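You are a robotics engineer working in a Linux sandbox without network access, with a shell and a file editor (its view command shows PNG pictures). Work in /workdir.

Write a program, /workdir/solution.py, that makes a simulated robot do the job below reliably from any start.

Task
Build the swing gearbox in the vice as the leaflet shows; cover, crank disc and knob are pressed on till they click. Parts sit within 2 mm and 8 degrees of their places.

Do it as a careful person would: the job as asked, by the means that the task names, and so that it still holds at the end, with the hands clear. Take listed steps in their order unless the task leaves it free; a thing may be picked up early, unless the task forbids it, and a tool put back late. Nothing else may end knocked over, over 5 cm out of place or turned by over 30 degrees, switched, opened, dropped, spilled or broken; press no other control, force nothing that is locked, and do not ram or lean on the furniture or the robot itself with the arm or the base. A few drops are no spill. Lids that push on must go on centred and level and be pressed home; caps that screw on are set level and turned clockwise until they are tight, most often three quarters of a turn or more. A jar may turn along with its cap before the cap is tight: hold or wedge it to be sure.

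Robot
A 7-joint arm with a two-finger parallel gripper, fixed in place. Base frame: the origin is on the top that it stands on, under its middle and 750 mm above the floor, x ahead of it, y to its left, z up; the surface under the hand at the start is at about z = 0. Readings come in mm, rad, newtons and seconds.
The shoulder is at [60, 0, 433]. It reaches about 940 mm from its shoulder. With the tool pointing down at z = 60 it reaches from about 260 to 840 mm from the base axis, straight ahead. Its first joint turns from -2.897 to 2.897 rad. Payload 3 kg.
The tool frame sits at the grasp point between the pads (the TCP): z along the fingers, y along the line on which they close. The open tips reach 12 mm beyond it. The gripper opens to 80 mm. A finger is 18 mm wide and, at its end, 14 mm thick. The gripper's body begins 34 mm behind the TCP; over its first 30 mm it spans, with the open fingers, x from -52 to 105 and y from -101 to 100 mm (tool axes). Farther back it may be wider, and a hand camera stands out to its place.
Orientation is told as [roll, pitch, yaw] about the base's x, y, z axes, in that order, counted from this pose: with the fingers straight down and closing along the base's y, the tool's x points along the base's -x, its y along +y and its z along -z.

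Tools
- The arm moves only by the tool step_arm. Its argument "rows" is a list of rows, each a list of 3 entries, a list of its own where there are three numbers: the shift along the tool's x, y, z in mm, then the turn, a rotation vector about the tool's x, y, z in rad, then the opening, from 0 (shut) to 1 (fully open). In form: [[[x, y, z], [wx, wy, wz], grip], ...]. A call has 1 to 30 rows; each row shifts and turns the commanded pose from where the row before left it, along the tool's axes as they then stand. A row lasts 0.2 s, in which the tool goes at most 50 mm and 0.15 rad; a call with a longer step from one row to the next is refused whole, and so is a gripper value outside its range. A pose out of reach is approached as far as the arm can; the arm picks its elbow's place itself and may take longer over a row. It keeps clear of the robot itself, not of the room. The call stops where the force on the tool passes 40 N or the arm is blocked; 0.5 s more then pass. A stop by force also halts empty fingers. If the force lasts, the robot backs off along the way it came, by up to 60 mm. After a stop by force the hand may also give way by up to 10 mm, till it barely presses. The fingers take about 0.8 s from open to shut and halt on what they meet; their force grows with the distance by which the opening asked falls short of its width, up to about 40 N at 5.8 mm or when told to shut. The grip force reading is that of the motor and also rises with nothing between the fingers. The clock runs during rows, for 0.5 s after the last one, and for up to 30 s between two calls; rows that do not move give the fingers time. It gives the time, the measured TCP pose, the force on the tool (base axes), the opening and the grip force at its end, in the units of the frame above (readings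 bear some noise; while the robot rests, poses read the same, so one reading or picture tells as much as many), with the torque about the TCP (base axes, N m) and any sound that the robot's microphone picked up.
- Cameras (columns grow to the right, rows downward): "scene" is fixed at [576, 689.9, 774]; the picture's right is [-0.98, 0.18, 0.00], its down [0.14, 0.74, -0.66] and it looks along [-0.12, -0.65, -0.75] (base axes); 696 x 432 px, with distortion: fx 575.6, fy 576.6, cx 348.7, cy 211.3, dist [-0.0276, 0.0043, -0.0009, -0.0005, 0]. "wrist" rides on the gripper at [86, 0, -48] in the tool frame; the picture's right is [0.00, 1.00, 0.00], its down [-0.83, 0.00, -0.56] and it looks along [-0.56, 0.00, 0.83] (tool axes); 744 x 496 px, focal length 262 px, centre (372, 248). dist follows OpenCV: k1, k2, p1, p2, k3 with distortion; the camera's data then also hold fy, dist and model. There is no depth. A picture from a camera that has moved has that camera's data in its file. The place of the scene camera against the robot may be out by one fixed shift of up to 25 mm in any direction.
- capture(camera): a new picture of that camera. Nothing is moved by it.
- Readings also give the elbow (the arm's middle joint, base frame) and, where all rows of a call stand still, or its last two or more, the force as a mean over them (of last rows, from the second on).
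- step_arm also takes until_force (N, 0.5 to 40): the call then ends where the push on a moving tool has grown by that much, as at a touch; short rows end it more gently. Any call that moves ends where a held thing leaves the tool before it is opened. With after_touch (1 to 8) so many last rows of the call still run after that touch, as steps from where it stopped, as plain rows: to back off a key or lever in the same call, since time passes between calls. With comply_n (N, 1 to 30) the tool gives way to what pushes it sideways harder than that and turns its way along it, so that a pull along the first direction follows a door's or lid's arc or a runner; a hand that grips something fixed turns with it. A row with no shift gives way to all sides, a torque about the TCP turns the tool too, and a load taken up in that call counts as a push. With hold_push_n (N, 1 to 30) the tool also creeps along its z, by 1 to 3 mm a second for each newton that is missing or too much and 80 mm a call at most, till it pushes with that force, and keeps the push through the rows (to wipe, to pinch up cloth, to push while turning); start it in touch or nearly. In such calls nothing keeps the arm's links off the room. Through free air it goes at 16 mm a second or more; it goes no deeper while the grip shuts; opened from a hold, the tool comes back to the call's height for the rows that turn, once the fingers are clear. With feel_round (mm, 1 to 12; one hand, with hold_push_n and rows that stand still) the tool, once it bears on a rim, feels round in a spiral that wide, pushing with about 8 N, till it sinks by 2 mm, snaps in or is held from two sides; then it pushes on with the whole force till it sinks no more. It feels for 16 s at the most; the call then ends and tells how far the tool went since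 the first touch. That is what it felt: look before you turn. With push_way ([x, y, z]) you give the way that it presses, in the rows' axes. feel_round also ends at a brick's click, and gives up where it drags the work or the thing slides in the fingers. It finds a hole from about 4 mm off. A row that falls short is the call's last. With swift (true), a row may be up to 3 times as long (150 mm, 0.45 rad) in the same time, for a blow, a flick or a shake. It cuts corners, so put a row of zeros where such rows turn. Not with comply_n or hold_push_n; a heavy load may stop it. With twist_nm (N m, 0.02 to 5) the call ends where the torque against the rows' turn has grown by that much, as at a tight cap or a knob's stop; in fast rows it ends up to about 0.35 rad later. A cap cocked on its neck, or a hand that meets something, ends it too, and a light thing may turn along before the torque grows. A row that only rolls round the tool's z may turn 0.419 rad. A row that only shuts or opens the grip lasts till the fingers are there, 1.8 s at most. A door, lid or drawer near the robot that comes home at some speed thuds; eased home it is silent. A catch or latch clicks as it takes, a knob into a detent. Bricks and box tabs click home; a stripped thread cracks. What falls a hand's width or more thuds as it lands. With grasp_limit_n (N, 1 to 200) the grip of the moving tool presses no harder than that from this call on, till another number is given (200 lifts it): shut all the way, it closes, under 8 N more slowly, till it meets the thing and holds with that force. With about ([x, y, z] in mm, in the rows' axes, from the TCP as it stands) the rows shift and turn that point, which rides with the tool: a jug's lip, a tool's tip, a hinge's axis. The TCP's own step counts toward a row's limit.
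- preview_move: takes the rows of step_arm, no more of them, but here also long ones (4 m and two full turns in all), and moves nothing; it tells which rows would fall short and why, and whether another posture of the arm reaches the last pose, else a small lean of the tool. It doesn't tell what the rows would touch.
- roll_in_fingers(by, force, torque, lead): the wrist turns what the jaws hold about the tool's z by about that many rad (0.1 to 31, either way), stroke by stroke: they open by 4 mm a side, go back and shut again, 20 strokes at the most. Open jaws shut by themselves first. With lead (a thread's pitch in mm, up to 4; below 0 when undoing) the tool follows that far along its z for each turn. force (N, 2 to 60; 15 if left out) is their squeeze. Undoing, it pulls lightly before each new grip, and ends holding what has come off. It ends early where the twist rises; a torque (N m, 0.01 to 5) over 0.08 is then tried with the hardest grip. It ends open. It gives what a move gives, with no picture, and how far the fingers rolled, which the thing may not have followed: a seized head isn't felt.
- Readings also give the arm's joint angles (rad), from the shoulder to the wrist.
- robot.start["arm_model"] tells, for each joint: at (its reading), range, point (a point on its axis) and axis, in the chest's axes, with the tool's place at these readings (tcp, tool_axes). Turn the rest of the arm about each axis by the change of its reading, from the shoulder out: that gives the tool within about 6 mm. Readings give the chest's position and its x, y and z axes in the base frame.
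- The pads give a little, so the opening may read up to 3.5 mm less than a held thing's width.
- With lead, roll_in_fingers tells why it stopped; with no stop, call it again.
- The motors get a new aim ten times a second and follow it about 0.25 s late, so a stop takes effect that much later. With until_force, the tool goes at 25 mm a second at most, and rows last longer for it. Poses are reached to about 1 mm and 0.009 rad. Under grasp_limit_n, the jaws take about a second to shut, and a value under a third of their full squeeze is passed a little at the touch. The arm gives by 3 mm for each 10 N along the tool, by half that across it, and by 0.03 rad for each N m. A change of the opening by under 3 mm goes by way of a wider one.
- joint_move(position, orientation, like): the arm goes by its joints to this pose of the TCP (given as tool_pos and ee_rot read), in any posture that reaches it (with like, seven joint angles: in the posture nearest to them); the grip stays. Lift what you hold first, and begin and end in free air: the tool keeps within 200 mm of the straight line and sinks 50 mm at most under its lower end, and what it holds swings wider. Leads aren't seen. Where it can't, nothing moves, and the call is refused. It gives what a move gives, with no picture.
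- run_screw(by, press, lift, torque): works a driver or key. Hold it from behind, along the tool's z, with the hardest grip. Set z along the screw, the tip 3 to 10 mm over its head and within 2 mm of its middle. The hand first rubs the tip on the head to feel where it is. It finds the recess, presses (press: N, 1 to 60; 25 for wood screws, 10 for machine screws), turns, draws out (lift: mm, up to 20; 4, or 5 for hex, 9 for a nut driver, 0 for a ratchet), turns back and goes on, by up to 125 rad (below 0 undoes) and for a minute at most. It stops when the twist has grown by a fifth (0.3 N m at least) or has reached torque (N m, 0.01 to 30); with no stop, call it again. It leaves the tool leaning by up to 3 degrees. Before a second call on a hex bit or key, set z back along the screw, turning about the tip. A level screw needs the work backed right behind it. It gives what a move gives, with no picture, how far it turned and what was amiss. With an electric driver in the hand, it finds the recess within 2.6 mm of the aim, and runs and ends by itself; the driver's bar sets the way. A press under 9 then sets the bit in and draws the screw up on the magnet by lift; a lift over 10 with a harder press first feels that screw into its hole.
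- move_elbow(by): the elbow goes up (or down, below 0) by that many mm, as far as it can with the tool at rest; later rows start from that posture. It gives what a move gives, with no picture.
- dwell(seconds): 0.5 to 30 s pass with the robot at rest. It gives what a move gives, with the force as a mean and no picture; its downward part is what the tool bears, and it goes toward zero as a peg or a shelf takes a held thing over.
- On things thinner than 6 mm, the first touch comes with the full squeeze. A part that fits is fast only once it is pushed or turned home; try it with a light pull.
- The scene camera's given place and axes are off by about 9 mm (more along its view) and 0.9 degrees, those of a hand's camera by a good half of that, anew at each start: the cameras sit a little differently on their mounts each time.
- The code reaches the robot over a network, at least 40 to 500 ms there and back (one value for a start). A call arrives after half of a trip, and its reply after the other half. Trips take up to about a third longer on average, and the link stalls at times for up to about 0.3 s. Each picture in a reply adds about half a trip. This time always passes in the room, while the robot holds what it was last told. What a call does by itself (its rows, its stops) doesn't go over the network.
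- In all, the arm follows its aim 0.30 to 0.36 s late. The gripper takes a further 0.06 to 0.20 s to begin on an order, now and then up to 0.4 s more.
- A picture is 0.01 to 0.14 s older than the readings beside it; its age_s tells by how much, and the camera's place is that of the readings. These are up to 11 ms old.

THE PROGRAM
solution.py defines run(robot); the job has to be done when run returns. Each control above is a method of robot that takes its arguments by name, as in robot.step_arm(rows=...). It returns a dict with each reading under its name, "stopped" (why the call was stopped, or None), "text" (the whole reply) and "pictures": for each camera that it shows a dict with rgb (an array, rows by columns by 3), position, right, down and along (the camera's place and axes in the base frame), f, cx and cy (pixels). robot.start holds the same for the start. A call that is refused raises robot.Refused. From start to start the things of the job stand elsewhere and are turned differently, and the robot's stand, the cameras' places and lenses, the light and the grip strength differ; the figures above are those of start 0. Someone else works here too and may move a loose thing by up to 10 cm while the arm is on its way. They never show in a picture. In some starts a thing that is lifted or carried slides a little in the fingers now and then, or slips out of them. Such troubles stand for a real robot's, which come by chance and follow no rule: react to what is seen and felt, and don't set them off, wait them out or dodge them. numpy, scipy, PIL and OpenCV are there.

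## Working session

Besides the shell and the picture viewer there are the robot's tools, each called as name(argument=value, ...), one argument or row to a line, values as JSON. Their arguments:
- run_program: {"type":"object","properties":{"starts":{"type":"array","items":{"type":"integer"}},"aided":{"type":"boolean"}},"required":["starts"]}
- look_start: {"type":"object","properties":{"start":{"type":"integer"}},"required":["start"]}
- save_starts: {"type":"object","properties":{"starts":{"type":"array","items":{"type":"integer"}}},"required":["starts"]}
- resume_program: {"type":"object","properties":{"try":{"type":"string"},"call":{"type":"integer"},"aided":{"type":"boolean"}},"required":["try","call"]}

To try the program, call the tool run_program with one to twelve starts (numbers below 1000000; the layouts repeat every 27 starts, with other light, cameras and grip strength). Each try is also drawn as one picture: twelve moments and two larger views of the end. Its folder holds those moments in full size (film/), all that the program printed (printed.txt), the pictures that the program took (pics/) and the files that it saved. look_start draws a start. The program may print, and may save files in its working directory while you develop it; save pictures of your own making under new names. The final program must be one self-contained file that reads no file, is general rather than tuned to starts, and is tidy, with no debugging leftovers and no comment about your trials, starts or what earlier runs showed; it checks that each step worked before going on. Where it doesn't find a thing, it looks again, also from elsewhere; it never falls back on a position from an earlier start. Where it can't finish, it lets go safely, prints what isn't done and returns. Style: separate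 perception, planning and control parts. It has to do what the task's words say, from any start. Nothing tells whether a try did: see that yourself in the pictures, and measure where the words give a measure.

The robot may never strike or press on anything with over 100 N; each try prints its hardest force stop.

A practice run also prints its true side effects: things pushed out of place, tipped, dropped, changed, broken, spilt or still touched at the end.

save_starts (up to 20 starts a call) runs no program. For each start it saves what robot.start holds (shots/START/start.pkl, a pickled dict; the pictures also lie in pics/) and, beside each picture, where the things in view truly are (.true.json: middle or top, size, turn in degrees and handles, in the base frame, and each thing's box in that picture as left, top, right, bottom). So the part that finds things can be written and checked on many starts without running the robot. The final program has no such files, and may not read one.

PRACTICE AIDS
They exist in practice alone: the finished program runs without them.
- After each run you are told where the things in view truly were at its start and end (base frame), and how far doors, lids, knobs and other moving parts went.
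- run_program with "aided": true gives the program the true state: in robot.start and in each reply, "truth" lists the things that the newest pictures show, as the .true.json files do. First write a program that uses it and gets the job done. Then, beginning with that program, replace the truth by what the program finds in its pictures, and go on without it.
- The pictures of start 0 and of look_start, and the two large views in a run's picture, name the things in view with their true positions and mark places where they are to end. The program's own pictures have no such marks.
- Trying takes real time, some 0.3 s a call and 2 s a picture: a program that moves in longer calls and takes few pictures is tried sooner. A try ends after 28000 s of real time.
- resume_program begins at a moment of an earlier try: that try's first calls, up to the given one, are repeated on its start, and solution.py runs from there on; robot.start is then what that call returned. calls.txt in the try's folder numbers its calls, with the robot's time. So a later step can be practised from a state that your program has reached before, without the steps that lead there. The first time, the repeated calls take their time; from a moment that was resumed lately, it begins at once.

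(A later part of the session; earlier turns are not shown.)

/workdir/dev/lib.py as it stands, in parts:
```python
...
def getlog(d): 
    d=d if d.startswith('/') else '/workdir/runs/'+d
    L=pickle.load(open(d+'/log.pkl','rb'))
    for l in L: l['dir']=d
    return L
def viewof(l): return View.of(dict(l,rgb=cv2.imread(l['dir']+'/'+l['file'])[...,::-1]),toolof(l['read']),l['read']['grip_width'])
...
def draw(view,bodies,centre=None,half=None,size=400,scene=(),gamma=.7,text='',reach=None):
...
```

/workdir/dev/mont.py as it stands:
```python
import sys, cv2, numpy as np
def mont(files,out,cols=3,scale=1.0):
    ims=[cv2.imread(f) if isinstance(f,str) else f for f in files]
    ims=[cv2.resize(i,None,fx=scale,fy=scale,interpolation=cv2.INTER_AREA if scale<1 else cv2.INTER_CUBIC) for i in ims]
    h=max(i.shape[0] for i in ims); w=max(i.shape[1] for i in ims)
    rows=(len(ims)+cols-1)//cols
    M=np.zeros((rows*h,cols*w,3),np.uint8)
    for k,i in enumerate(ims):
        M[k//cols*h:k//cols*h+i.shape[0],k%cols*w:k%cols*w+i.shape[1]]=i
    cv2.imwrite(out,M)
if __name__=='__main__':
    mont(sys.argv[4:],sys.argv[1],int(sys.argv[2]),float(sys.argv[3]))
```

```bash
cd /workdir && cat src/20_views.py src/30_motion.py src/40_arm.py
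```

```text
# ======================================================================================
# Perception
# ======================================================================================

@dataclass(frozen=True, eq=False)
class View:
    """A picture, as the logarithm of its colours, with the poses of its camera and the tool."""
    image: np.ndarray
    camera: np.ndarray
    focal: float
    centre: tuple
    tool: np.ndarray
    opening: float

    @classmethod
    def of(cls, picture, tool, opening):
        camera = shift(*picture['position'])
        axes = np.column_stack([picture[axis] for axis in ('right', 'down', 'along')])
        camera[:3, :3] = Rotation.from_matrix(axes).as_matrix()
        image = np.log(np.asarray(picture['rgb'], np.float32) + 10)
        centre = (picture['cx'] - 0.5, picture['cy'] - 0.5)
        return cls(image, camera, picture['f'], centre, tool, opening)

    def corrected(self, mount, cast):
        return replace(self, camera=self.camera @ mount, image=self.image - np.float32(cast))

    @property
    def eye(self):
        return self.camera[:3, 3]

    @cached_property
    def tones(self):
        """Redness, blueness and brightness of each pixel."""
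        red, green, blue = cv2.split(cv2.GaussianBlur(self.image, (0, 0), 0.6))
        return cv2.merge([red - green, blue - green, green])

    @cached_property
    def clear(self):
        """Tells for each pixel whether it is off the picture's border and off the hand."""
        mask = np.pad(np.ones(np.subtract(self.image.shape[:2], 4), np.uint8), 2)
        for stack in hand_sections(self.opening)[:3]:
            for piece in zip(stack, stack[1:]):
                corners = np.vstack(piece)
                fill_hull(mask, self.project(carry(self.tool, corners)), 0)
        return cv2.erode(mask, np.ones((7, 7), np.uint8))

    def project(self, points):
        """The pixels of these points; NaN for those behind the camera."""
        local = (points - self.eye) @ self.camera[:3, :3]
        depth = np.where(local[..., 2:] > 5, local[..., 2:], np.nan)
        return self.focal * local[..., :2] / depth + self.centre


def sample(image, pixels, method=cv2.INTER_NEAREST):
    """The image's values at a grid of pixels; zero outside it."""
    grid = np.nan_to_num(pixels, nan=-9).clip(-9, 9999).astype(np.float32)
    return cv2.remap(image, grid, None, method)


def fill_hull(image, pixels, value):
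    pixels = pixels[~np.isnan(pixels[:, 0])]
    if len(pixels):
        cv2.fillConvexPoly(image, cv2.convexHull(np.int32(16 * pixels)), value, shift=4)


# ---- The tray ------------------------------------------------------------------------

def find_tray(views, cell=4):
    """The rough pose of the tray, from its green floor amid the wood; None if it isn't seen."""
    xs, ys = np.arange(0, 1000, cell), np.arange(-700, 700, cell)
    ground = np.stack(np.broadcast_arrays(xs, ys[:, None], TRAY_FLOOR), -1)
    green, wood, red = np.zeros((3, len(ys), len(xs)), np.float32)
    for view in views:
        pixels = view.project(ground)
        redness, blueness, _ = cv2.split(sample(view.tones, pixels))
        seen = sample(view.clear, pixels) / len(views)
        green += seen * ((redness < -0.08) & (blueness < 0.02))
        wood += seen * (redness > 0.07)
        red += seen * (redness > 0.5)

    def match(yaw):
        window = np.zeros((2 * (250 // cell) + 1,) * 2, np.float32)
        corners = np.array(list(itertools.product((1, -1), repeat=2))) * TRAY_INSIDE
        fill_hull(window, corners @ turn(z=yaw)[:2, :2].T / cell + 250 // cell, 1)
        _, score, _, (x, y) = cv2.minMaxLoc(cv2.filter2D(green - wood, -1, window / window.sum()))
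        return score, yaw, xs[x], ys[y]

    def likeness(pose):
        """The wheel lies at one end of the tray, and the robot stands before it."""
        at_wheel = norm(ground - carry(pose, WHEEL.rack), axis=-1) < 55
        return min(red[at_wheel].sum() * cell ** 2 / 100, 2) + (inv(pose)[1, 3] < 0)

    _, rough, _, _ = max(map(match, range(0, 180, 6)))
    score, yaw, x, y = max(map(match, range(rough - 4, rough + 5)))
    if score < 0.15:
        return None
    return max((shift(x, y) @ turn(z=yaw + flip) for flip in (0, 180)), key=likeness)


# ---- Exact poses, from edges ---------------------------------------------------------

def outline(shape, eye):
    """Points on the edges that a shape shows to an eye in its frame, and the edges' directions."""
    edges = [(mark.rims[0], np.cross((0, 0, 1), mark.rims[2])) for mark in shape.marks]
    for solid in shape.solids if shape.outlined else ():
        bottom, top, normals = solid.rims
        along = np.cross((0, 0, 1), normals)
        side_shows = np.sum(np.cross(along, top - bottom) * (eye - top), axis=1) > 0
        for rim, face_shows in ((top, eye[2] > top[0, 2]), (bottom, eye[2] < bottom[0, 2])):
            edges.append((rim[side_shows != face_shows], along[side_shows != face_shows]))
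        for i in np.flatnonzero(side_shows != np.roll(side_shows, 1)):
            line = np.linspace(bottom[i], top[i], int(solid.half[2] * 1.3) + 2)[1:-1]
            edges.append((line, np.tile((0, 0, 1.0), (len(line), 1))))
    return [np.vstack(column) for column in zip(*edges)]


@dataclass
class Edges:
    """Points of a body's outline, where a view shows them, and how many were looked for."""
    points: np.ndarray
    pixels: np.ndarray
    normals: np.ndarray
    sought: int

    def misses(self, view, pose):
        return np.sum((view.project(carry(pose, self.points)) - self.pixels) * self.normals, 1)


def match_edges(view, body, scene, reach):
    """Looks across a body's outline, `reach` pixels to each side, for the sharpest change."""
    points, directions = outline(body.shape, carry(inv(body.pose), view.eye))
    placed = carry(body.pose, points)
    pixels = view.project(placed)
    along = view.project(carry(body.pose, points + 0.1 * directions)) - pixels
    shown = (sample(view.clear, pixels[None])[0] > 0) & in_sight(placed, view.eye, [body, *scene])
    points, pixels, along = points[shown], pixels[shown], along[shown]
    if not shown.any():
        return Edges(points, pixels, along, 0)
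    along /= norm(along, axis=1, keepdims=True) + 1e-9
    normals = along[:, ::-1] * (1, -1)
    offsets = np.arange(-reach - 1, reach + 1.01, 0.25)
    across = pixels[:, None] + offsets[:, None] * normals[:, None]
    profiles = np.mean([np.exp(sample(view.image, across + side * along[:, None], cv2.INTER_CUBIC))
                        for side in (-1, 0, 1)], axis=0)
    level = np.median(profiles, axis=(1, 2))[:, None]
    change = norm(profiles[:, 4:] - profiles[:, :-4], axis=2) / level
    before, here, after = change[:, :-2], change[:, 1:-1], change[:, 2:]
    offsets = offsets[3:-3]
    strength = here * (here > before) * (here >= after) * np.exp(-0.5 * (offsets / reach) ** 2)
    strength *= sample(view.clear, across[:, 3:-3])
    summits = offsets + 0.125 * (before - after) / np.minimum(before - 2 * here + after, -1e-6)
    pixels = pixels + summits[np.arange(len(pixels)), strength.argmax(1)][:, None] * normals
    found = strength.max(1) > 0.09
    return Edges(points[found], pixels[found], normals[found], len(points))


def fit_edges(views, bodies, scene, slack, reaches, mount_slack=0.0, axes=np.eye(4)):
    """Moves the bodies, and perhaps the camera on its mount, until their outlines match.

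    A slack tells how far each of the three shifts and turns (in `axes`) may plausibly go.
    Gives the moved bodies, the share of each one's outline that is seen, and the mount's pose.
    """
    slacks = np.array([*[slack] * len(bodies), np.broadcast_to(mount_slack, 6)], float)
    frames = [shift(*(body.middle - axes[:3, 3])) @ axes for body in bodies]
    pairs = list(itertools.product(range(len(bodies)), range(len(views))))

    def state(amounts):
        motions = slacks.copy()
        motions[slacks > 0] *= amounts
        mount = nudged(np.eye(4), np.eye(4), motions[-1])
        return ([body.at(nudged(body.pose, *how)) for body, *how in zip(bodies, frames, motions)],
                [replace(view, camera=view.camera @ mount) if slacks[-1].any() else view
                 for view in views], mount)

    def misses(amounts, edges):
        moved, seen, _ = state(amounts)
        return [each.misses(seen[v], moved[b].pose) for (b, v), each in zip(pairs, edges)]

    amounts = np.zeros(np.count_nonzero(slacks))
    for reach in reaches:
        moved, seen, _ = state(amounts)
        edges = [match_edges(seen[v], moved[b], [*scene, *moved], reach) for b, v in pairs]
        amounts = least_squares(lambda x: np.concatenate([*misses(x, edges), 0.3 * x]), amounts,
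                                loss='cauchy', f_scale=reach / 4, x_scale='jac', max_nfev=12).x
    close = np.reshape([np.sum(abs(miss) < 0.8) for miss in misses(amounts, edges)],
                       (len(bodies), -1))
    sought = np.reshape([each.sought for each in edges], close.shape)
    moved, _, mount = state(amounts)
    return moved, close.sum(1) / np.maximum(sought.sum(1), 10), mount


def calibrate(views, tray_pose):
    """The tray, the vice, and how the wrist camera sits on its mount; None if they don't match."""
    slack, mount_slack = (8, 8, 1, 0, 0, 2), (4, 4, 4, 0.6, 0.6, 0.6)
    fixtures = Body(Shape(TRAY.solids + VICE.solids, TRAY.marks + VICE.marks, False), tray_pose)
    [fixtures], _, rough = fit_edges(views, [fixtures], [], slack, (16, 10, 6, 4, 3), mount_slack)
    views = [view.corrected(rough, 0) for view in views]
    bodies = [Body(TRAY, fixtures.pose), Body(VICE, fixtures.pose),
              Body(COVER.shape, fixtures.pose @ shift(*COVER.rack))]
    (tray, vice, _), shares, fine = fit_edges(views, bodies, [], slack, (2, 2, 1.5), mount_slack)
    return (tray, vice, rough @ fine, shares) if min(shares[:2]) > 0.4 else None


# ======================================================================================
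# Planning
# ======================================================================================

class Kinematics:
    """The arm's joints, from the model that the robot gives at the start."""

    def __init__(self, start):
        model = start['arm_model']
        chest = shift(*start['chest position'])
        chest[:3, :3] = np.transpose(start['chest axes'])
        self.home = np.array(model['at'])
        self.low, self.high = np.transpose(model['range'])
        self.points = carry(chest, model['point'])
        self.axes = np.array(model['axis']) @ chest[:3, :3].T
        self.axes /= norm(self.axes, axis=1, keepdims=True)
        self.tool = chest @ shift(*model['tcp'])
        tool_axes = chest[:3, :3] @ np.transpose(model['tool_axes'])
        self.tool[:3, :3] = Rotation.from_matrix(tool_axes).as_matrix()

    def forward(self, joints):
        """The tool's pose, a point on each joint's axis, and those axes."""
        links = np.tile(np.eye(4), (7, 1, 1))
        links[:, :3, :3] = Rotation.from_rotvec(self.axes * (joints - self.home)[:, None]).as_matrix()
        links[:, :3, 3] = self.points - np.einsum('nij,nj->ni', links[:, :3, :3], self.points)
        links = np.array(list(itertools.accumulate(links, np.matmul)))
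        points = np.einsum('nij,nj->ni', links[:, :3, :3], self.points) + links[:, :3, 3]
        return links[-1] @ self.tool, points, np.einsum('nij,nj->ni', links[:, :3, :3], self.axes)

    def solve(self, pose, joints):
        """The joints near these, with the same third joint, that reach the pose; or None."""
        joints, free = np.array(joints, float), [0, 1, 3, 4, 5, 6]
        for _ in range(30):
            tool, points, axes = self.forward(joints)
            error = np.r_[(pose - tool)[:3, 3] / 1000, tool[:3, :3] @ rotation_between(tool, pose)]
            if abs(error).max() < 1e-4:
                return joints
            jacobian = np.hstack([np.cross(axes, tool[:3, 3] - points) / 1000, axes])[free].T
            step = np.linalg.solve(jacobian.T @ jacobian + 1e-5 * np.eye(6), jacobian.T @ error)
            joints[free] += step * min(1, 0.5 / abs(step).max())
        return None

    def reach(self, pose, swivel):
        """The joints for a pose with the elbow up and swung aside by `swivel`; or None."""
        bearing = np.arctan2(pose[1, 3], pose[0, 3])
        roll = bearing - np.radians(yaw_of(pose))
        joints = self.solve(pose, [bearing - swivel, 0.5, swivel, 2.1, 0, 0.7, roll])
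        if joints is not None:
            middle = (self.low[6] + self.high[6]) / 2
            joints[6] = middle + np.radians(wrapped(np.degrees(joints[6] - middle)))
        return joints

    def spare(self, joints):
        """How far the joint that is nearest to its limit is from it."""
        return min((joints - self.low).min(), (self.high - joints).min())

    def balls(self, joints):
        """Centres and radii of balls that enclose the elbow, the forearm and the wrist."""
        _, p, a = self.forward(joints)
        balls = [(p[2], 62), (p[3] + 55 * a[3], 72), (p[3] - 55 * a[3], 72), (p[4], 64),
                 (p[6] - 150 * a[6], 58), (p[6] - 75 * a[6], 56)]
        balls += [(p[4] - back * a[4], 62) for back in (180, 240, 300)]
        balls += [(p[4] - back * a[4] + 72 * a[5], 57) for back in (0, 60, 120, 180)]
        return [np.array(column) for column in zip(*balls)]


def skin(stack, spacing):
    """Points all over a stack of four-cornered cross-sections."""
    def between(a, b):
        return np.linspace(a, b, int(np.ceil(norm(b - a, axis=-1).max() / spacing)) + 1)
    face = between(between(*stack[0][:2]), between(*stack[0][:1:-1])).reshape(-1, 3)
    rings = np.vstack([between(a, b)[1:] for a, b in zip(stack, stack[1:])])
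    return np.vstack([face] + [between(ring[i - 1], ring[i])[1:] for ring in rings for i in range(4)])


FINGER_SKIN = skin(hand_sections(0)[0], 2.5)
HAND_SKIN = np.vstack([skin(stack, 7) for stack in hand_sections(0)[2:]])
AMPLE = 12.0        # more room than this is never asked for
CRUISE = 135.0      # a height of the tool at which it clears the gearbox


def hand_room(tool, opening, scene):
    """The room between the hand and the scene; the hand's body is granted 3 mm extra."""
    finger = FINGER_SKIN + (0, opening / 2, 0)
    points = carry(tool, np.vstack([HAND_SKIN, finger, finger * (1, -1, 1)]))
    distances = distance_to(scene, points, AMPLE + 3)
    distances[:len(HAND_SKIN)] -= 3
    return distances.min()


class Router:
    """Finds postures and ways for the arm that keep it off the scene."""

    def __init__(self, kinematics, tray):
        self.kinematics = kinematics
        self.hub = carry(tray.pose, (0, -70, 0))[:2]        # where the hand is free to turn

    def arm_room(self, joints, scene):
        centres, radii = self.kinematics.balls(joints)
        return (distance_to(scene, centres, 150) - radii).min()

    def posture(self, tool, scene, strain=0.8):
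        """The most comfortable joints for a pose; None if all would strain the arm more."""
        best, least = None, strain
        for swivel in (0, 0.3, -0.3, 0.6, -0.6, 0.9, -0.9, 1.2, -1.2):
            joints = self.kinematics.reach(tool, swivel) if abs(swivel) < least else None
            if joints is None:
                continue
            room, spare = self.arm_room(joints, scene), self.kinematics.spare(joints)
            cost = abs(swivel) + max(0, 60 - room) / 20 + 5 * max(0, 0.25 - spare)
            if room > AMPLE and spare > 0.1 and cost < least:
                best, least = joints, cost
        return best

    def route(self, joints, goal, opening, load, scene):
        """The stops (pose, joints) on a free way to the goal. `load`: held points, tool frame."""
        def room(posture):
            tool = self.kinematics.forward(posture)[0]
            carried = distance_to(scene, carry(tool, load), AMPLE).min(initial=AMPLE)
            return min(hand_room(tool, opening, scene), self.arm_room(posture, scene), carried)

        def free(first, last):
            needed = 0.8 * min(room(first), room(last)) - 0.3
            postures = np.linspace(first, last, int(abs(last - first).max() / 0.04) + 3)
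            return all(room(posture) > min(needed, needed / 0.8) for posture in postures[1:-1])

        def lifted(pose, height):
            return shift(z=max(0, height - pose[2, 3])) @ pose

        start = self.kinematics.forward(joints)[0]
        halfway = shift(*((start - goal)[:2, 3] / 2)) @ goal
        ways = [[]] + [way for height in (CRUISE, CRUISE + 35, CRUISE + 80) for way in (
            [lifted(start, height), lifted(goal, height)],
            [lifted(start, height), lifted(halfway, height), lifted(goal, height)],
            *([lifted(start, height), *(shift(*self.hub, height) @ upright(pose)
                                        for pose in (start, goal)), lifted(goal, height)],))]
        for way in ways:
            poses = [pose for pose in way if min(abs(pose - end).max() for end in (start, goal)) > 0.1]
            stops = [(pose, self.posture(pose, scene, np.inf)) for pose in (*poses, goal)]
            postures = [joints] + [posture for _, posture in stops]
            if all(p is not None for p in postures) and all(map(free, postures, postures[1:])):
                return stops
        raise Setback('there is no free way for the arm')


def upright(tool):
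    return tool_turn(yaw_of(tool))


CAMERA = shift(86, 0, -49) @ turn(y=-34.2) @ turn(z=90)     # the wrist camera in the tool's frame


def survey_poses(router, tray, scene, spread=0.0):
    """Poses that show the whole workplace, turned in enough ways to calibrate the camera."""
    wishes = ((0, -60, 270, 270, -20), (40, 110, 240, 270, -10), (150, -30, 230, 165, -22),
              (-20, -90, 190, 90, 4), (-150, -30, 230, 15, -22))
    poses = []
    for x, y, z, yaw, pitch in wishes:
        eye = tray.pose @ shift(x * (1 + spread), y * (1 + spread), z)
        options = (eye @ turn(z=swing) @ tool_turn(yaw, pitch) @ shift(*-CAMERA[:3, 3])
                   for swing in (0, 15, -15, 30, -30, 50, -50))
        poses += itertools.islice((pose for pose in options
                                   if hand_room(pose, FULL_OPENING, scene) >= AMPLE
                                   and router.posture(pose, scene) is not None), 1)
    return sorted(poses, key=lambda pose: router.posture(pose, scene)[6])


def viewing_pose(router, target, tool, eyes, scene):
    """A pose not far from `tool` that shows a point from another side than these eyes did."""
    def direction(eye):
        return (eye - target) / norm(eye - target)

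    def cost(pose):
        ray = direction(carry(pose, CAMERA[:3, 3]))
        novelty = min([0.75] + [norm(ray - direction(eye)) for eye in eyes])
        way = norm((pose - tool)[:3, 3]) / 300 + norm(rotation_between(tool, pose)) / 2
        return way + pose[2, 3] / 40 - 8 * novelty

    options = [shift(*target[:2], height) @ tool_turn(yaw_of(tool) + swing) @ shift(*offset)
               for height in (100, 125, 160) for swing in range(0, 360, 30)
               for offset in ((15, 0), (-70, 95), (-70, -95), (-50, 45), (-50, -45), (-45, 0))]
    for pose in sorted(options, key=cost):
        if (in_sight(target[None], carry(pose, CAMERA[:3, 3]), scene)[0]
                and hand_room(pose, FULL_OPENING, scene) >= AMPLE
                and router.posture(pose, scene) is not None):
            return pose
    raise Setback('the camera cannot be brought near enough')


# ======================================================================================
# Control
# ======================================================================================

class Arm:
    """Gives the robot its orders and keeps its latest readings."""

    def __init__(self, robot):
        self.robot = robot
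        self.readings = robot.start
        self.aim = self.tool
        self.grip = min(1.0, self.opening / FULL_OPENING)
        self.sounds = []

    @property
    def tool(self):
        pose = shift(*self.readings['tool_pos'])
        pose[:3, :3] = Rotation.from_euler('xyz', self.readings['ee_rot']).as_matrix()
        return pose @ FINGERS_DOWN

    @property
    def joints(self):
        return np.array(self.readings['joint angles'])

    @property
    def opening(self):
        return self.readings['grip_width']

    @property
    def force(self):
        return np.array(self.readings.get('mean force', self.readings['ft_force']))

    def view(self, camera):
        picture = self.robot.capture(camera=camera)['pictures'][camera]
        return View.of(picture, self.tool, self.opening)

    def jump(self, pose, joints):
        """Goes to a pose by the joints, which ends nearer to it than a straight move."""
        angles = Rotation.from_matrix((pose @ FINGERS_DOWN)[:3, :3]).as_euler('xyz')
        if self._order(self.robot.joint_move, pose, position=pose[:3, 3].tolist(),
                       orientation=angles.tolist(), like=joints.tolist()):
            raise Setback(self.readings['stopped'])

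    def slide(self, pose, step=15.0, touch=None):
        """Goes straight to a pose, or till the force has grown by `touch`: then gives True."""
        start, travel = self.aim, (pose - self.aim)[:3, 3]
        rotation = rotation_between(start, pose)
        count = int(np.clip(np.ceil(max(norm(travel) / step, norm(rotation) / 0.05)), 1, 30))
        rows = [[(travel @ (start @ turn(*np.degrees(rotation) * i / count))[:3, :3] / count).tolist(),
                 (rotation / count).tolist(), self.grip] for i in range(count)]
        guard = {'until_force': touch} if touch else {}
        stopped = self._order(self.robot.step_arm, pose, rows=rows, **guard)
        if stopped and 'as was asked' not in stopped:
            raise Setback(stopped)
        return bool(stopped)

    def set_opening(self, opening, squeeze=200.0):
        self.grip = min(1.0, opening / FULL_OPENING)
        rows = [[[0, 0, 0], [0, 0, 0], self.grip]] * 2
        if self._order(self.robot.step_arm, self.aim, rows=rows, grasp_limit_n=squeeze):
            raise Setback(self.readings['stopped'])

    def _order(self, control, aim, **arguments):
        """Runs one of the robot's controls; gives why it stopped early, or None."""
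        try:
            self.readings = control(**arguments)
        except self.robot.Refused as refusal:
            raise Setback(f'the robot refused a move: {refusal}') from refusal
        self.sounds += [line for line in self.readings['text'].splitlines() if 'heard:' in line]
        self.aim = self.tool if self.readings['stopped'] else aim
        return self.readings['stopped']
```

```bash
cd /workdir && cat dev/lib.py dev/spy.py dev/collect.py dev/t_cal.py
```

```text
import sys,pickle,json,glob,time,os; sys.path.insert(0,'/workdir/dev')
src=''.join(open(f).read() for f in sorted(glob.glob('/workdir/src/*.py')))
open(f'/tmp/sol_{os.getpid()}.py','w').write(src); exec(compile(src,f'/tmp/sol_{os.getpid()}.py','exec'))
from mont import mont
np.set_printoptions(precision=2,suppress=True,linewidth=200)
def shot(n): return pickle.load(open(f'/workdir/shots/{n}/start.pkl','rb'))
def things(n): return {t['name']:t for c in('scene','wrist') for t in json.load(open(f'/workdir/shots/{n%27}/pics/000_{c}.true.json'))['things']}
def truth_tray(n):
    t=things(n)['gearbox cover']; A=turn(z=t['yaw']); p=np.round(A[:3,:3].T@t['centre']/5)*5-[145,40,0]; return A@shift(p[0],p[1],0)
def toolof(r):
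    pose=shift(*r['tool_pos']); pose[:3,:3]=Rotation.from_euler('xyz',r['ee_rot']).as_matrix(); return pose@FINGERS_DOWN
def getlog(d): 
    d=d if d.startswith('/') else '/workdir/runs/'+d
    L=pickle.load(open(d+'/log.pkl','rb'))
    for l in L: l['dir']=d
    return L
def viewof(l): return View.of(dict(l,rgb=cv2.imread(l['dir']+'/'+l['file'])[...,::-1]),toolof(l['read']),l['read']['grip_width'])
def perr(T,P):
    E=inv(T)@P; return np.r_[E[:3,3],np.degrees(np.arctan2(E[1,0],E[0,0]))]
def draw(view,bodies,centre=None,half=None,size=400,scene=(),gamma=.7,text='',reach=None):
    im=(255*((np.exp(view.image)-10).clip(0,255)/255)**gamma).astype(np.uint8)[...,::-1]
    if centre is None: s=size/744; o=np.zeros(2); dims=(size,int(496*s))
    else:
        h=half*262/((centre-view.eye)@view.camera[:3,2]); s=size/2/h; o=np.nan_to_num(view.project(np.array(centre)))-h; dims=(size,size)
    im=cv2.warpAffine(im,np.float32([[s,0,-o[0]*s],[0,s,-o[1]*s]]),dims,flags=cv2.INTER_CUBIC)
    for b in bodies:
        P=carry(b.pose,outline(b.shape,carry(inv(b.pose),view.eye))[0]); P=P[in_sight(P,view.eye,[b,*scene])]
        for u in view.project(P):
            if np.isfinite(u).all(): cv2.circle(im,tuple(((u-o)*s*4).astype(int).tolist()),4,(0,0,255),-1,cv2.LINE_AA,2)
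        if reach:
            for u in match_edges(view,b,scene,reach).pixels: cv2.circle(im,tuple(((u-o)*s*4).astype(int).tolist()),4,(255,255,0),-1,cv2.LINE_AA,2)
    cv2.putText(im,text,(3,14),0,.5,(0,255,255),1); return im


# ---- development only
import pickle as _pk, time as _time
np.set_printoptions(precision=2,suppress=True,linewidth=200)
class Spy:
    def __init__(s,robot):
        s.r=robot; s.start=robot.start; s.Refused=robot.Refused; s.log=[]; s.last=robot.start; s.tag=''; s.truth={}; s.n=0; s.note(robot.start); s.extra={}
    def note(s,o):
        for t in o.get('truth') or []: s.truth[t['name']]=dict(t,n=s.n)
    def __getattr__(s,name):
        def call(**kw):
            o=getattr(s.r,name)(**kw); s.n+=1; s.note(o)
            if name=='capture':
                pic=dict(o['pictures'][kw['camera']]); f=f'x{len(s.log):03d}.png'; cv2.imwrite(f,pic.pop('rgb')[...,::-1])
                s.log.append(dict(pic,file=f,tag=s.tag,n=s.n,truth=dict(s.truth),extra=dict(s.extra),read={k:v for k,v in s.last.items() if k not in('pictures','truth')})); _pk.dump(s.log,open('log.pkl','wb'))
            else: s.last=o
            return o
        return call
    def tray(s):
        t=s.truth['gearbox tray']; A=turn(z=t['yaw']); p=np.round(A[:3,:3].T@t['centre']/5)*5; return A@shift(p[0],p[1],0)
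def run(robot):
    spy=Spy(robot); arm=Arm(spy)
    P=find_tray([View.of(robot.start['pictures'][c],arm.tool,80) for c in('scene','wrist')])
    def mk(P): return [Body(ROOM,P),Body(TRAY,P),Body(VICE,P),Body(STAND,np.eye(4))]+[Body(LEAFLET,P@shift(x,172)@turn(x=62)) for x in(-120,120)]
    scene=mk(P); R=Router(Kinematics(robot.start),scene[1])
    def go(p):
        for st in R.route(arm.joints,p,arm.opening,np.zeros((0,3)),scene): arm.jump(*st)
    w=R.hub-arm.tool[:2,3]; arm.slide(shift(*w*min(1,120/norm(w)),200-arm.tool[2,3])@arm.tool)
    V=[]; spy.tag='survey'
    for p in survey_poses(R,scene[1],scene): go(p); V.append(arm.view('wrist'))
    T=spy.tray(); scene=mk(T)
    for part in (GEAR,DISC,KNOB):
        c=np.array(spy.truth[part.name]['centre']); eyes=[]; spy.tag=part.name
        for i in range(3):
            c=np.array(spy.truth[part.name]['centre']); go(viewing_pose(R,c,arm.tool,eyes,scene)); eyes.append(arm.view('wrist').eye)
        c=np.array(spy.truth[part.name]['centre']); w=part.grips[0].width+10
        for sw in (0,30,-30,60,-60,90,-90):
            p=shift(*c[:2],spy.truth[part.name]['foot_top_z'][1]+40)@tool_turn(yaw_of(arm.tool)+sw)
            if hand_room(p,w,scene+[Body(SHAFT.shape,T@shift(*SHAFT.rack))])>=10 and R.posture(p,scene) is not None:
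                arm.set_opening(w); go(shift(z=50)@p); arm.slide(p); arm.view('wrist'); arm.slide(shift(z=50)@p); arm.set_opening(80); break
from lib import *
for d in sys.argv[1:]:
    n=int(d.split('start')[1]); L=[l for l in getlog(os.path.abspath(d)) if l['tag']=='survey']; V=[viewof(l) for l in L]; T=truth_tray(n); t=time.time()
    P=find_tray(V); r=calibrate(V,P)
    if r is None: print(n,'fail'); continue
    print(n,perr(T,P),perr(T,r[0].pose),perr(T,r[1].pose),r[2][:3,3],r[3],'%.1f'%(time.time()-t))
    pickle.dump((r[0].pose,r[1].pose,r[2]),open(d+'/cal.pkl','wb'))
```

```bash
cd /workdir && cat dev/mont.py; ls v | head -100; ls runs/017_start4; cat dev/e1.py | head -120
```

```text
import sys, cv2, numpy as np
def mont(files,out,cols=3,scale=1.0):
    ims=[cv2.imread(f) if isinstance(f,str) else f for f in files]
    ims=[cv2.resize(i,None,fx=scale,fy=scale,interpolation=cv2.INTER_AREA if scale<1 else cv2.INTER_CUBIC) for i in ims]
    h=max(i.shape[0] for i in ims); w=max(i.shape[1] for i in ims)
    rows=(len(ims)+cols-1)//cols
    M=np.zeros((rows*h,cols*w,3),np.uint8)
    for k,i in enumerate(ims):
        M[k//cols*h:k//cols*h+i.shape[0],k%cols*w:k%cols*w+i.shape[1]]=i
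    cv2.imwrite(out,M)
if __name__=='__main__':
    mont(sys.argv[4:],sys.argv[1],int(sys.argv[2]),float(sys.argv[3]))
a.png
b.png
cal.pkl
calls.txt
film
film.png
log.pkl
pics
printed.txt
solution.py
x000.png
x001.png
x002.png
x003.png
x004.png
x005.png
x006.png
x007.png
x008.png
x009.png
x010.png
x011.png
x012.png
x013.png
x014.png
x015.png
x016.png
def run(robot):
    x,ty,T=setup(robot,1.); c=robot.start['pictures']['scene']; C=np.array(c['position']); a=np.array(c['along']); r=np.array(c['right']); d=np.array(c['down'])
    def show(X,Z,dist,back,tag):
        R=Ro.from_matrix(np.c_[X,np.cross(Z,X),Z]).as_matrix(); p=C+dist*a+back*R[:,2]
        jgo(x,p,R); x.say(tag); x.snap(tag,'scene')
    show(-r,d,420,80,'xz'); show(-r,d,600,170,'xz')
    x.jaw(20)
    Z=np.array([0,0,-1.]); h=np.cross(Z,r); h/=np.linalg.norm(h)
    show(np.cross(h,Z)*-1,Z,420,80,'obl')
    show(-a,d,420,80,'yz'); show(-a,d,250,20,'yz')
    jgo(x,T(-60,-120,200),ori(ty+180)); jgo(x,T(20,-150,60),ori(ty+180))
    for w in (0,20,40,80): x.jaw(w); x.snap('f%d'%w)
```

View /workdir/start0/pics/000_scene.png

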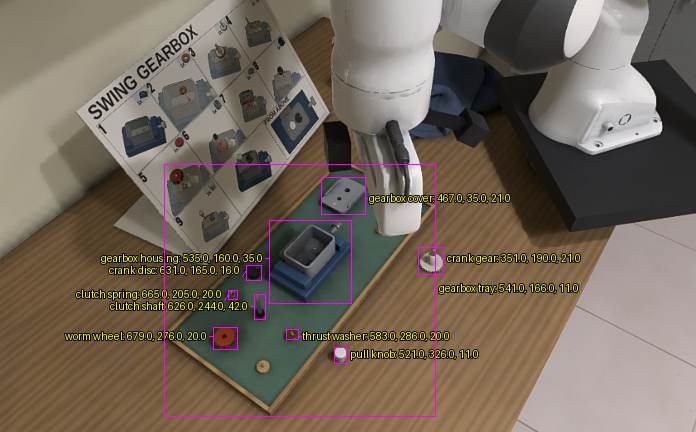

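```bash
cd /workdir && cat > dev/t_view.py <<'E'
from lib import *
name=sys.argv[1]; ims=[]
for d in sys.argv[2:]:
    L=[l for l in getlog(d) if l['tag']==name]
    row=[]
    for l in L:
        t=l['truth'][name]; row.append(draw(viewof(l),[],np.array(t['centre'],float),32 if 'gear' in name else 20,180,text=f"{d[4:]} T{t.get('tilt',0):.0f}"))
    row+= [np.zeros_like(row[0])]*(4-len(row)); ims+=row
mont(ims,'/workdir/v/a.png',8)
E
cd dev && python t_view.py 'crank disc' 016_start1 016_start2 016_start9 017_start4 017_start5 017_start8 017_start10 017_start11 017_start13 017_start14 017_start19 017_start25; cp ../v/a.png ../v/b.png; python t_view.py 'pull knob' 016_start1 016_start2 016_start9 017_start4 017_start5 017_start8 017_start10 017_start11 017_start13 017_start14 017_start19 017_start25
```

```text
(no output)
```

View /workdir/v/b.png

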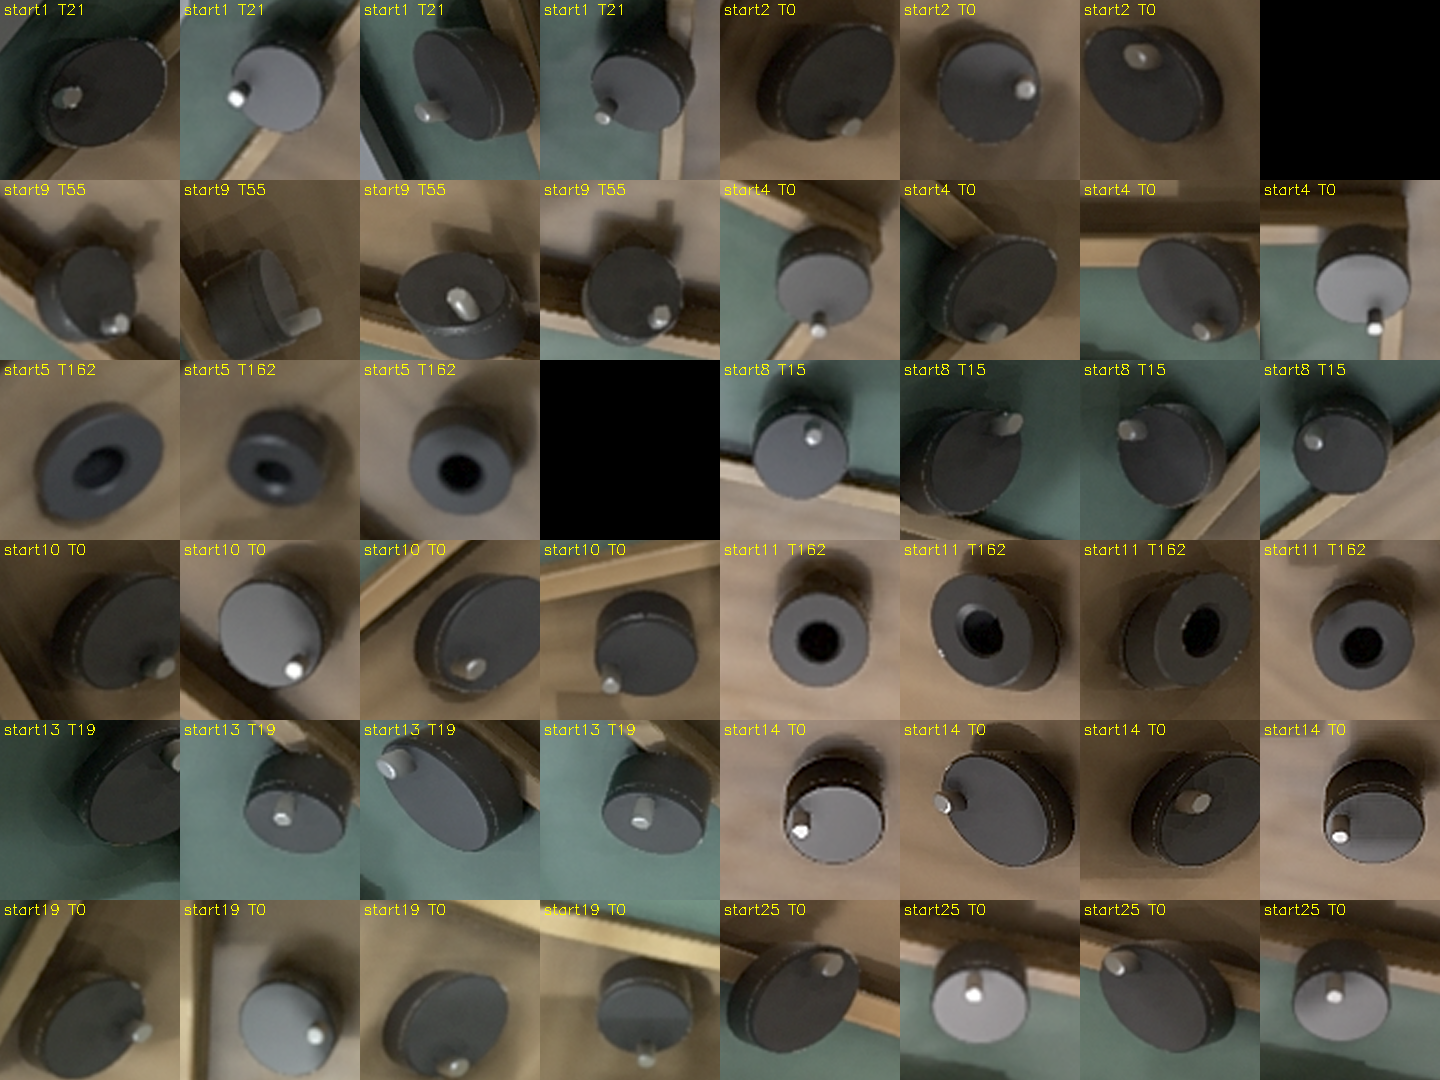

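View /workdir/v/a.png

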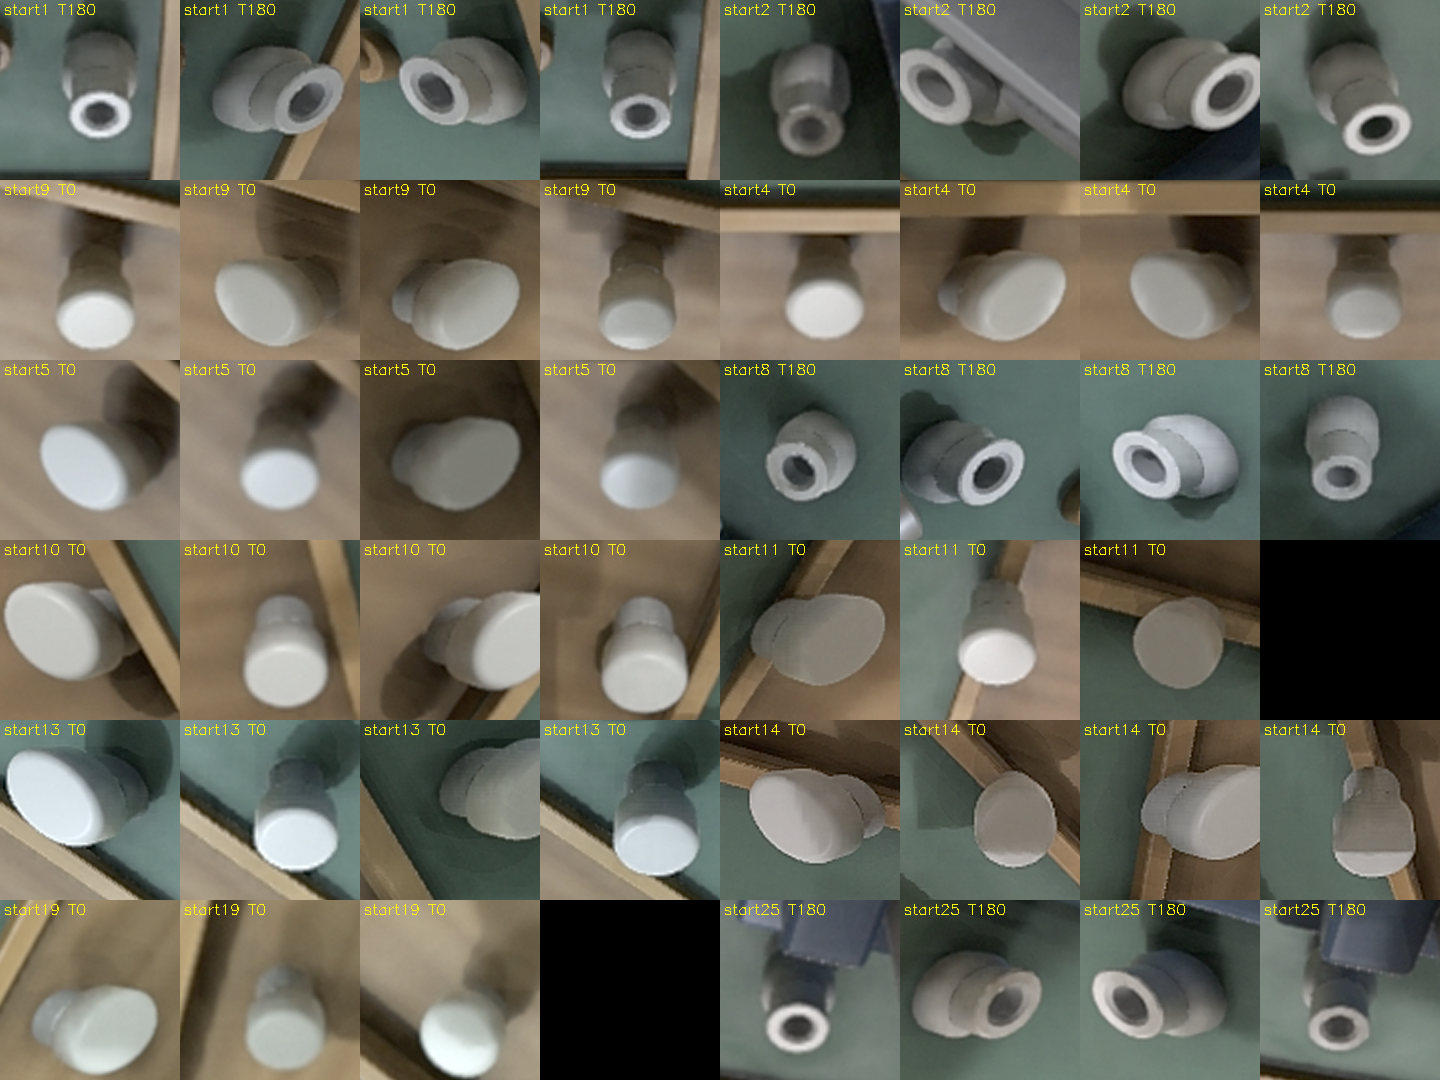

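```bash
cd /workdir/dev && python t_view.py 'crank gear' 016_start1 016_start2 016_start9 017_start4 017_start5 017_start21 017_start10 017_start11 017_start19 017_start25; python mont.py ../v/b.png 2 0.95 ../runs/016_start2/x00[0-4].png ../runs/017_start25/x000.png
```

```text
(no output)
```

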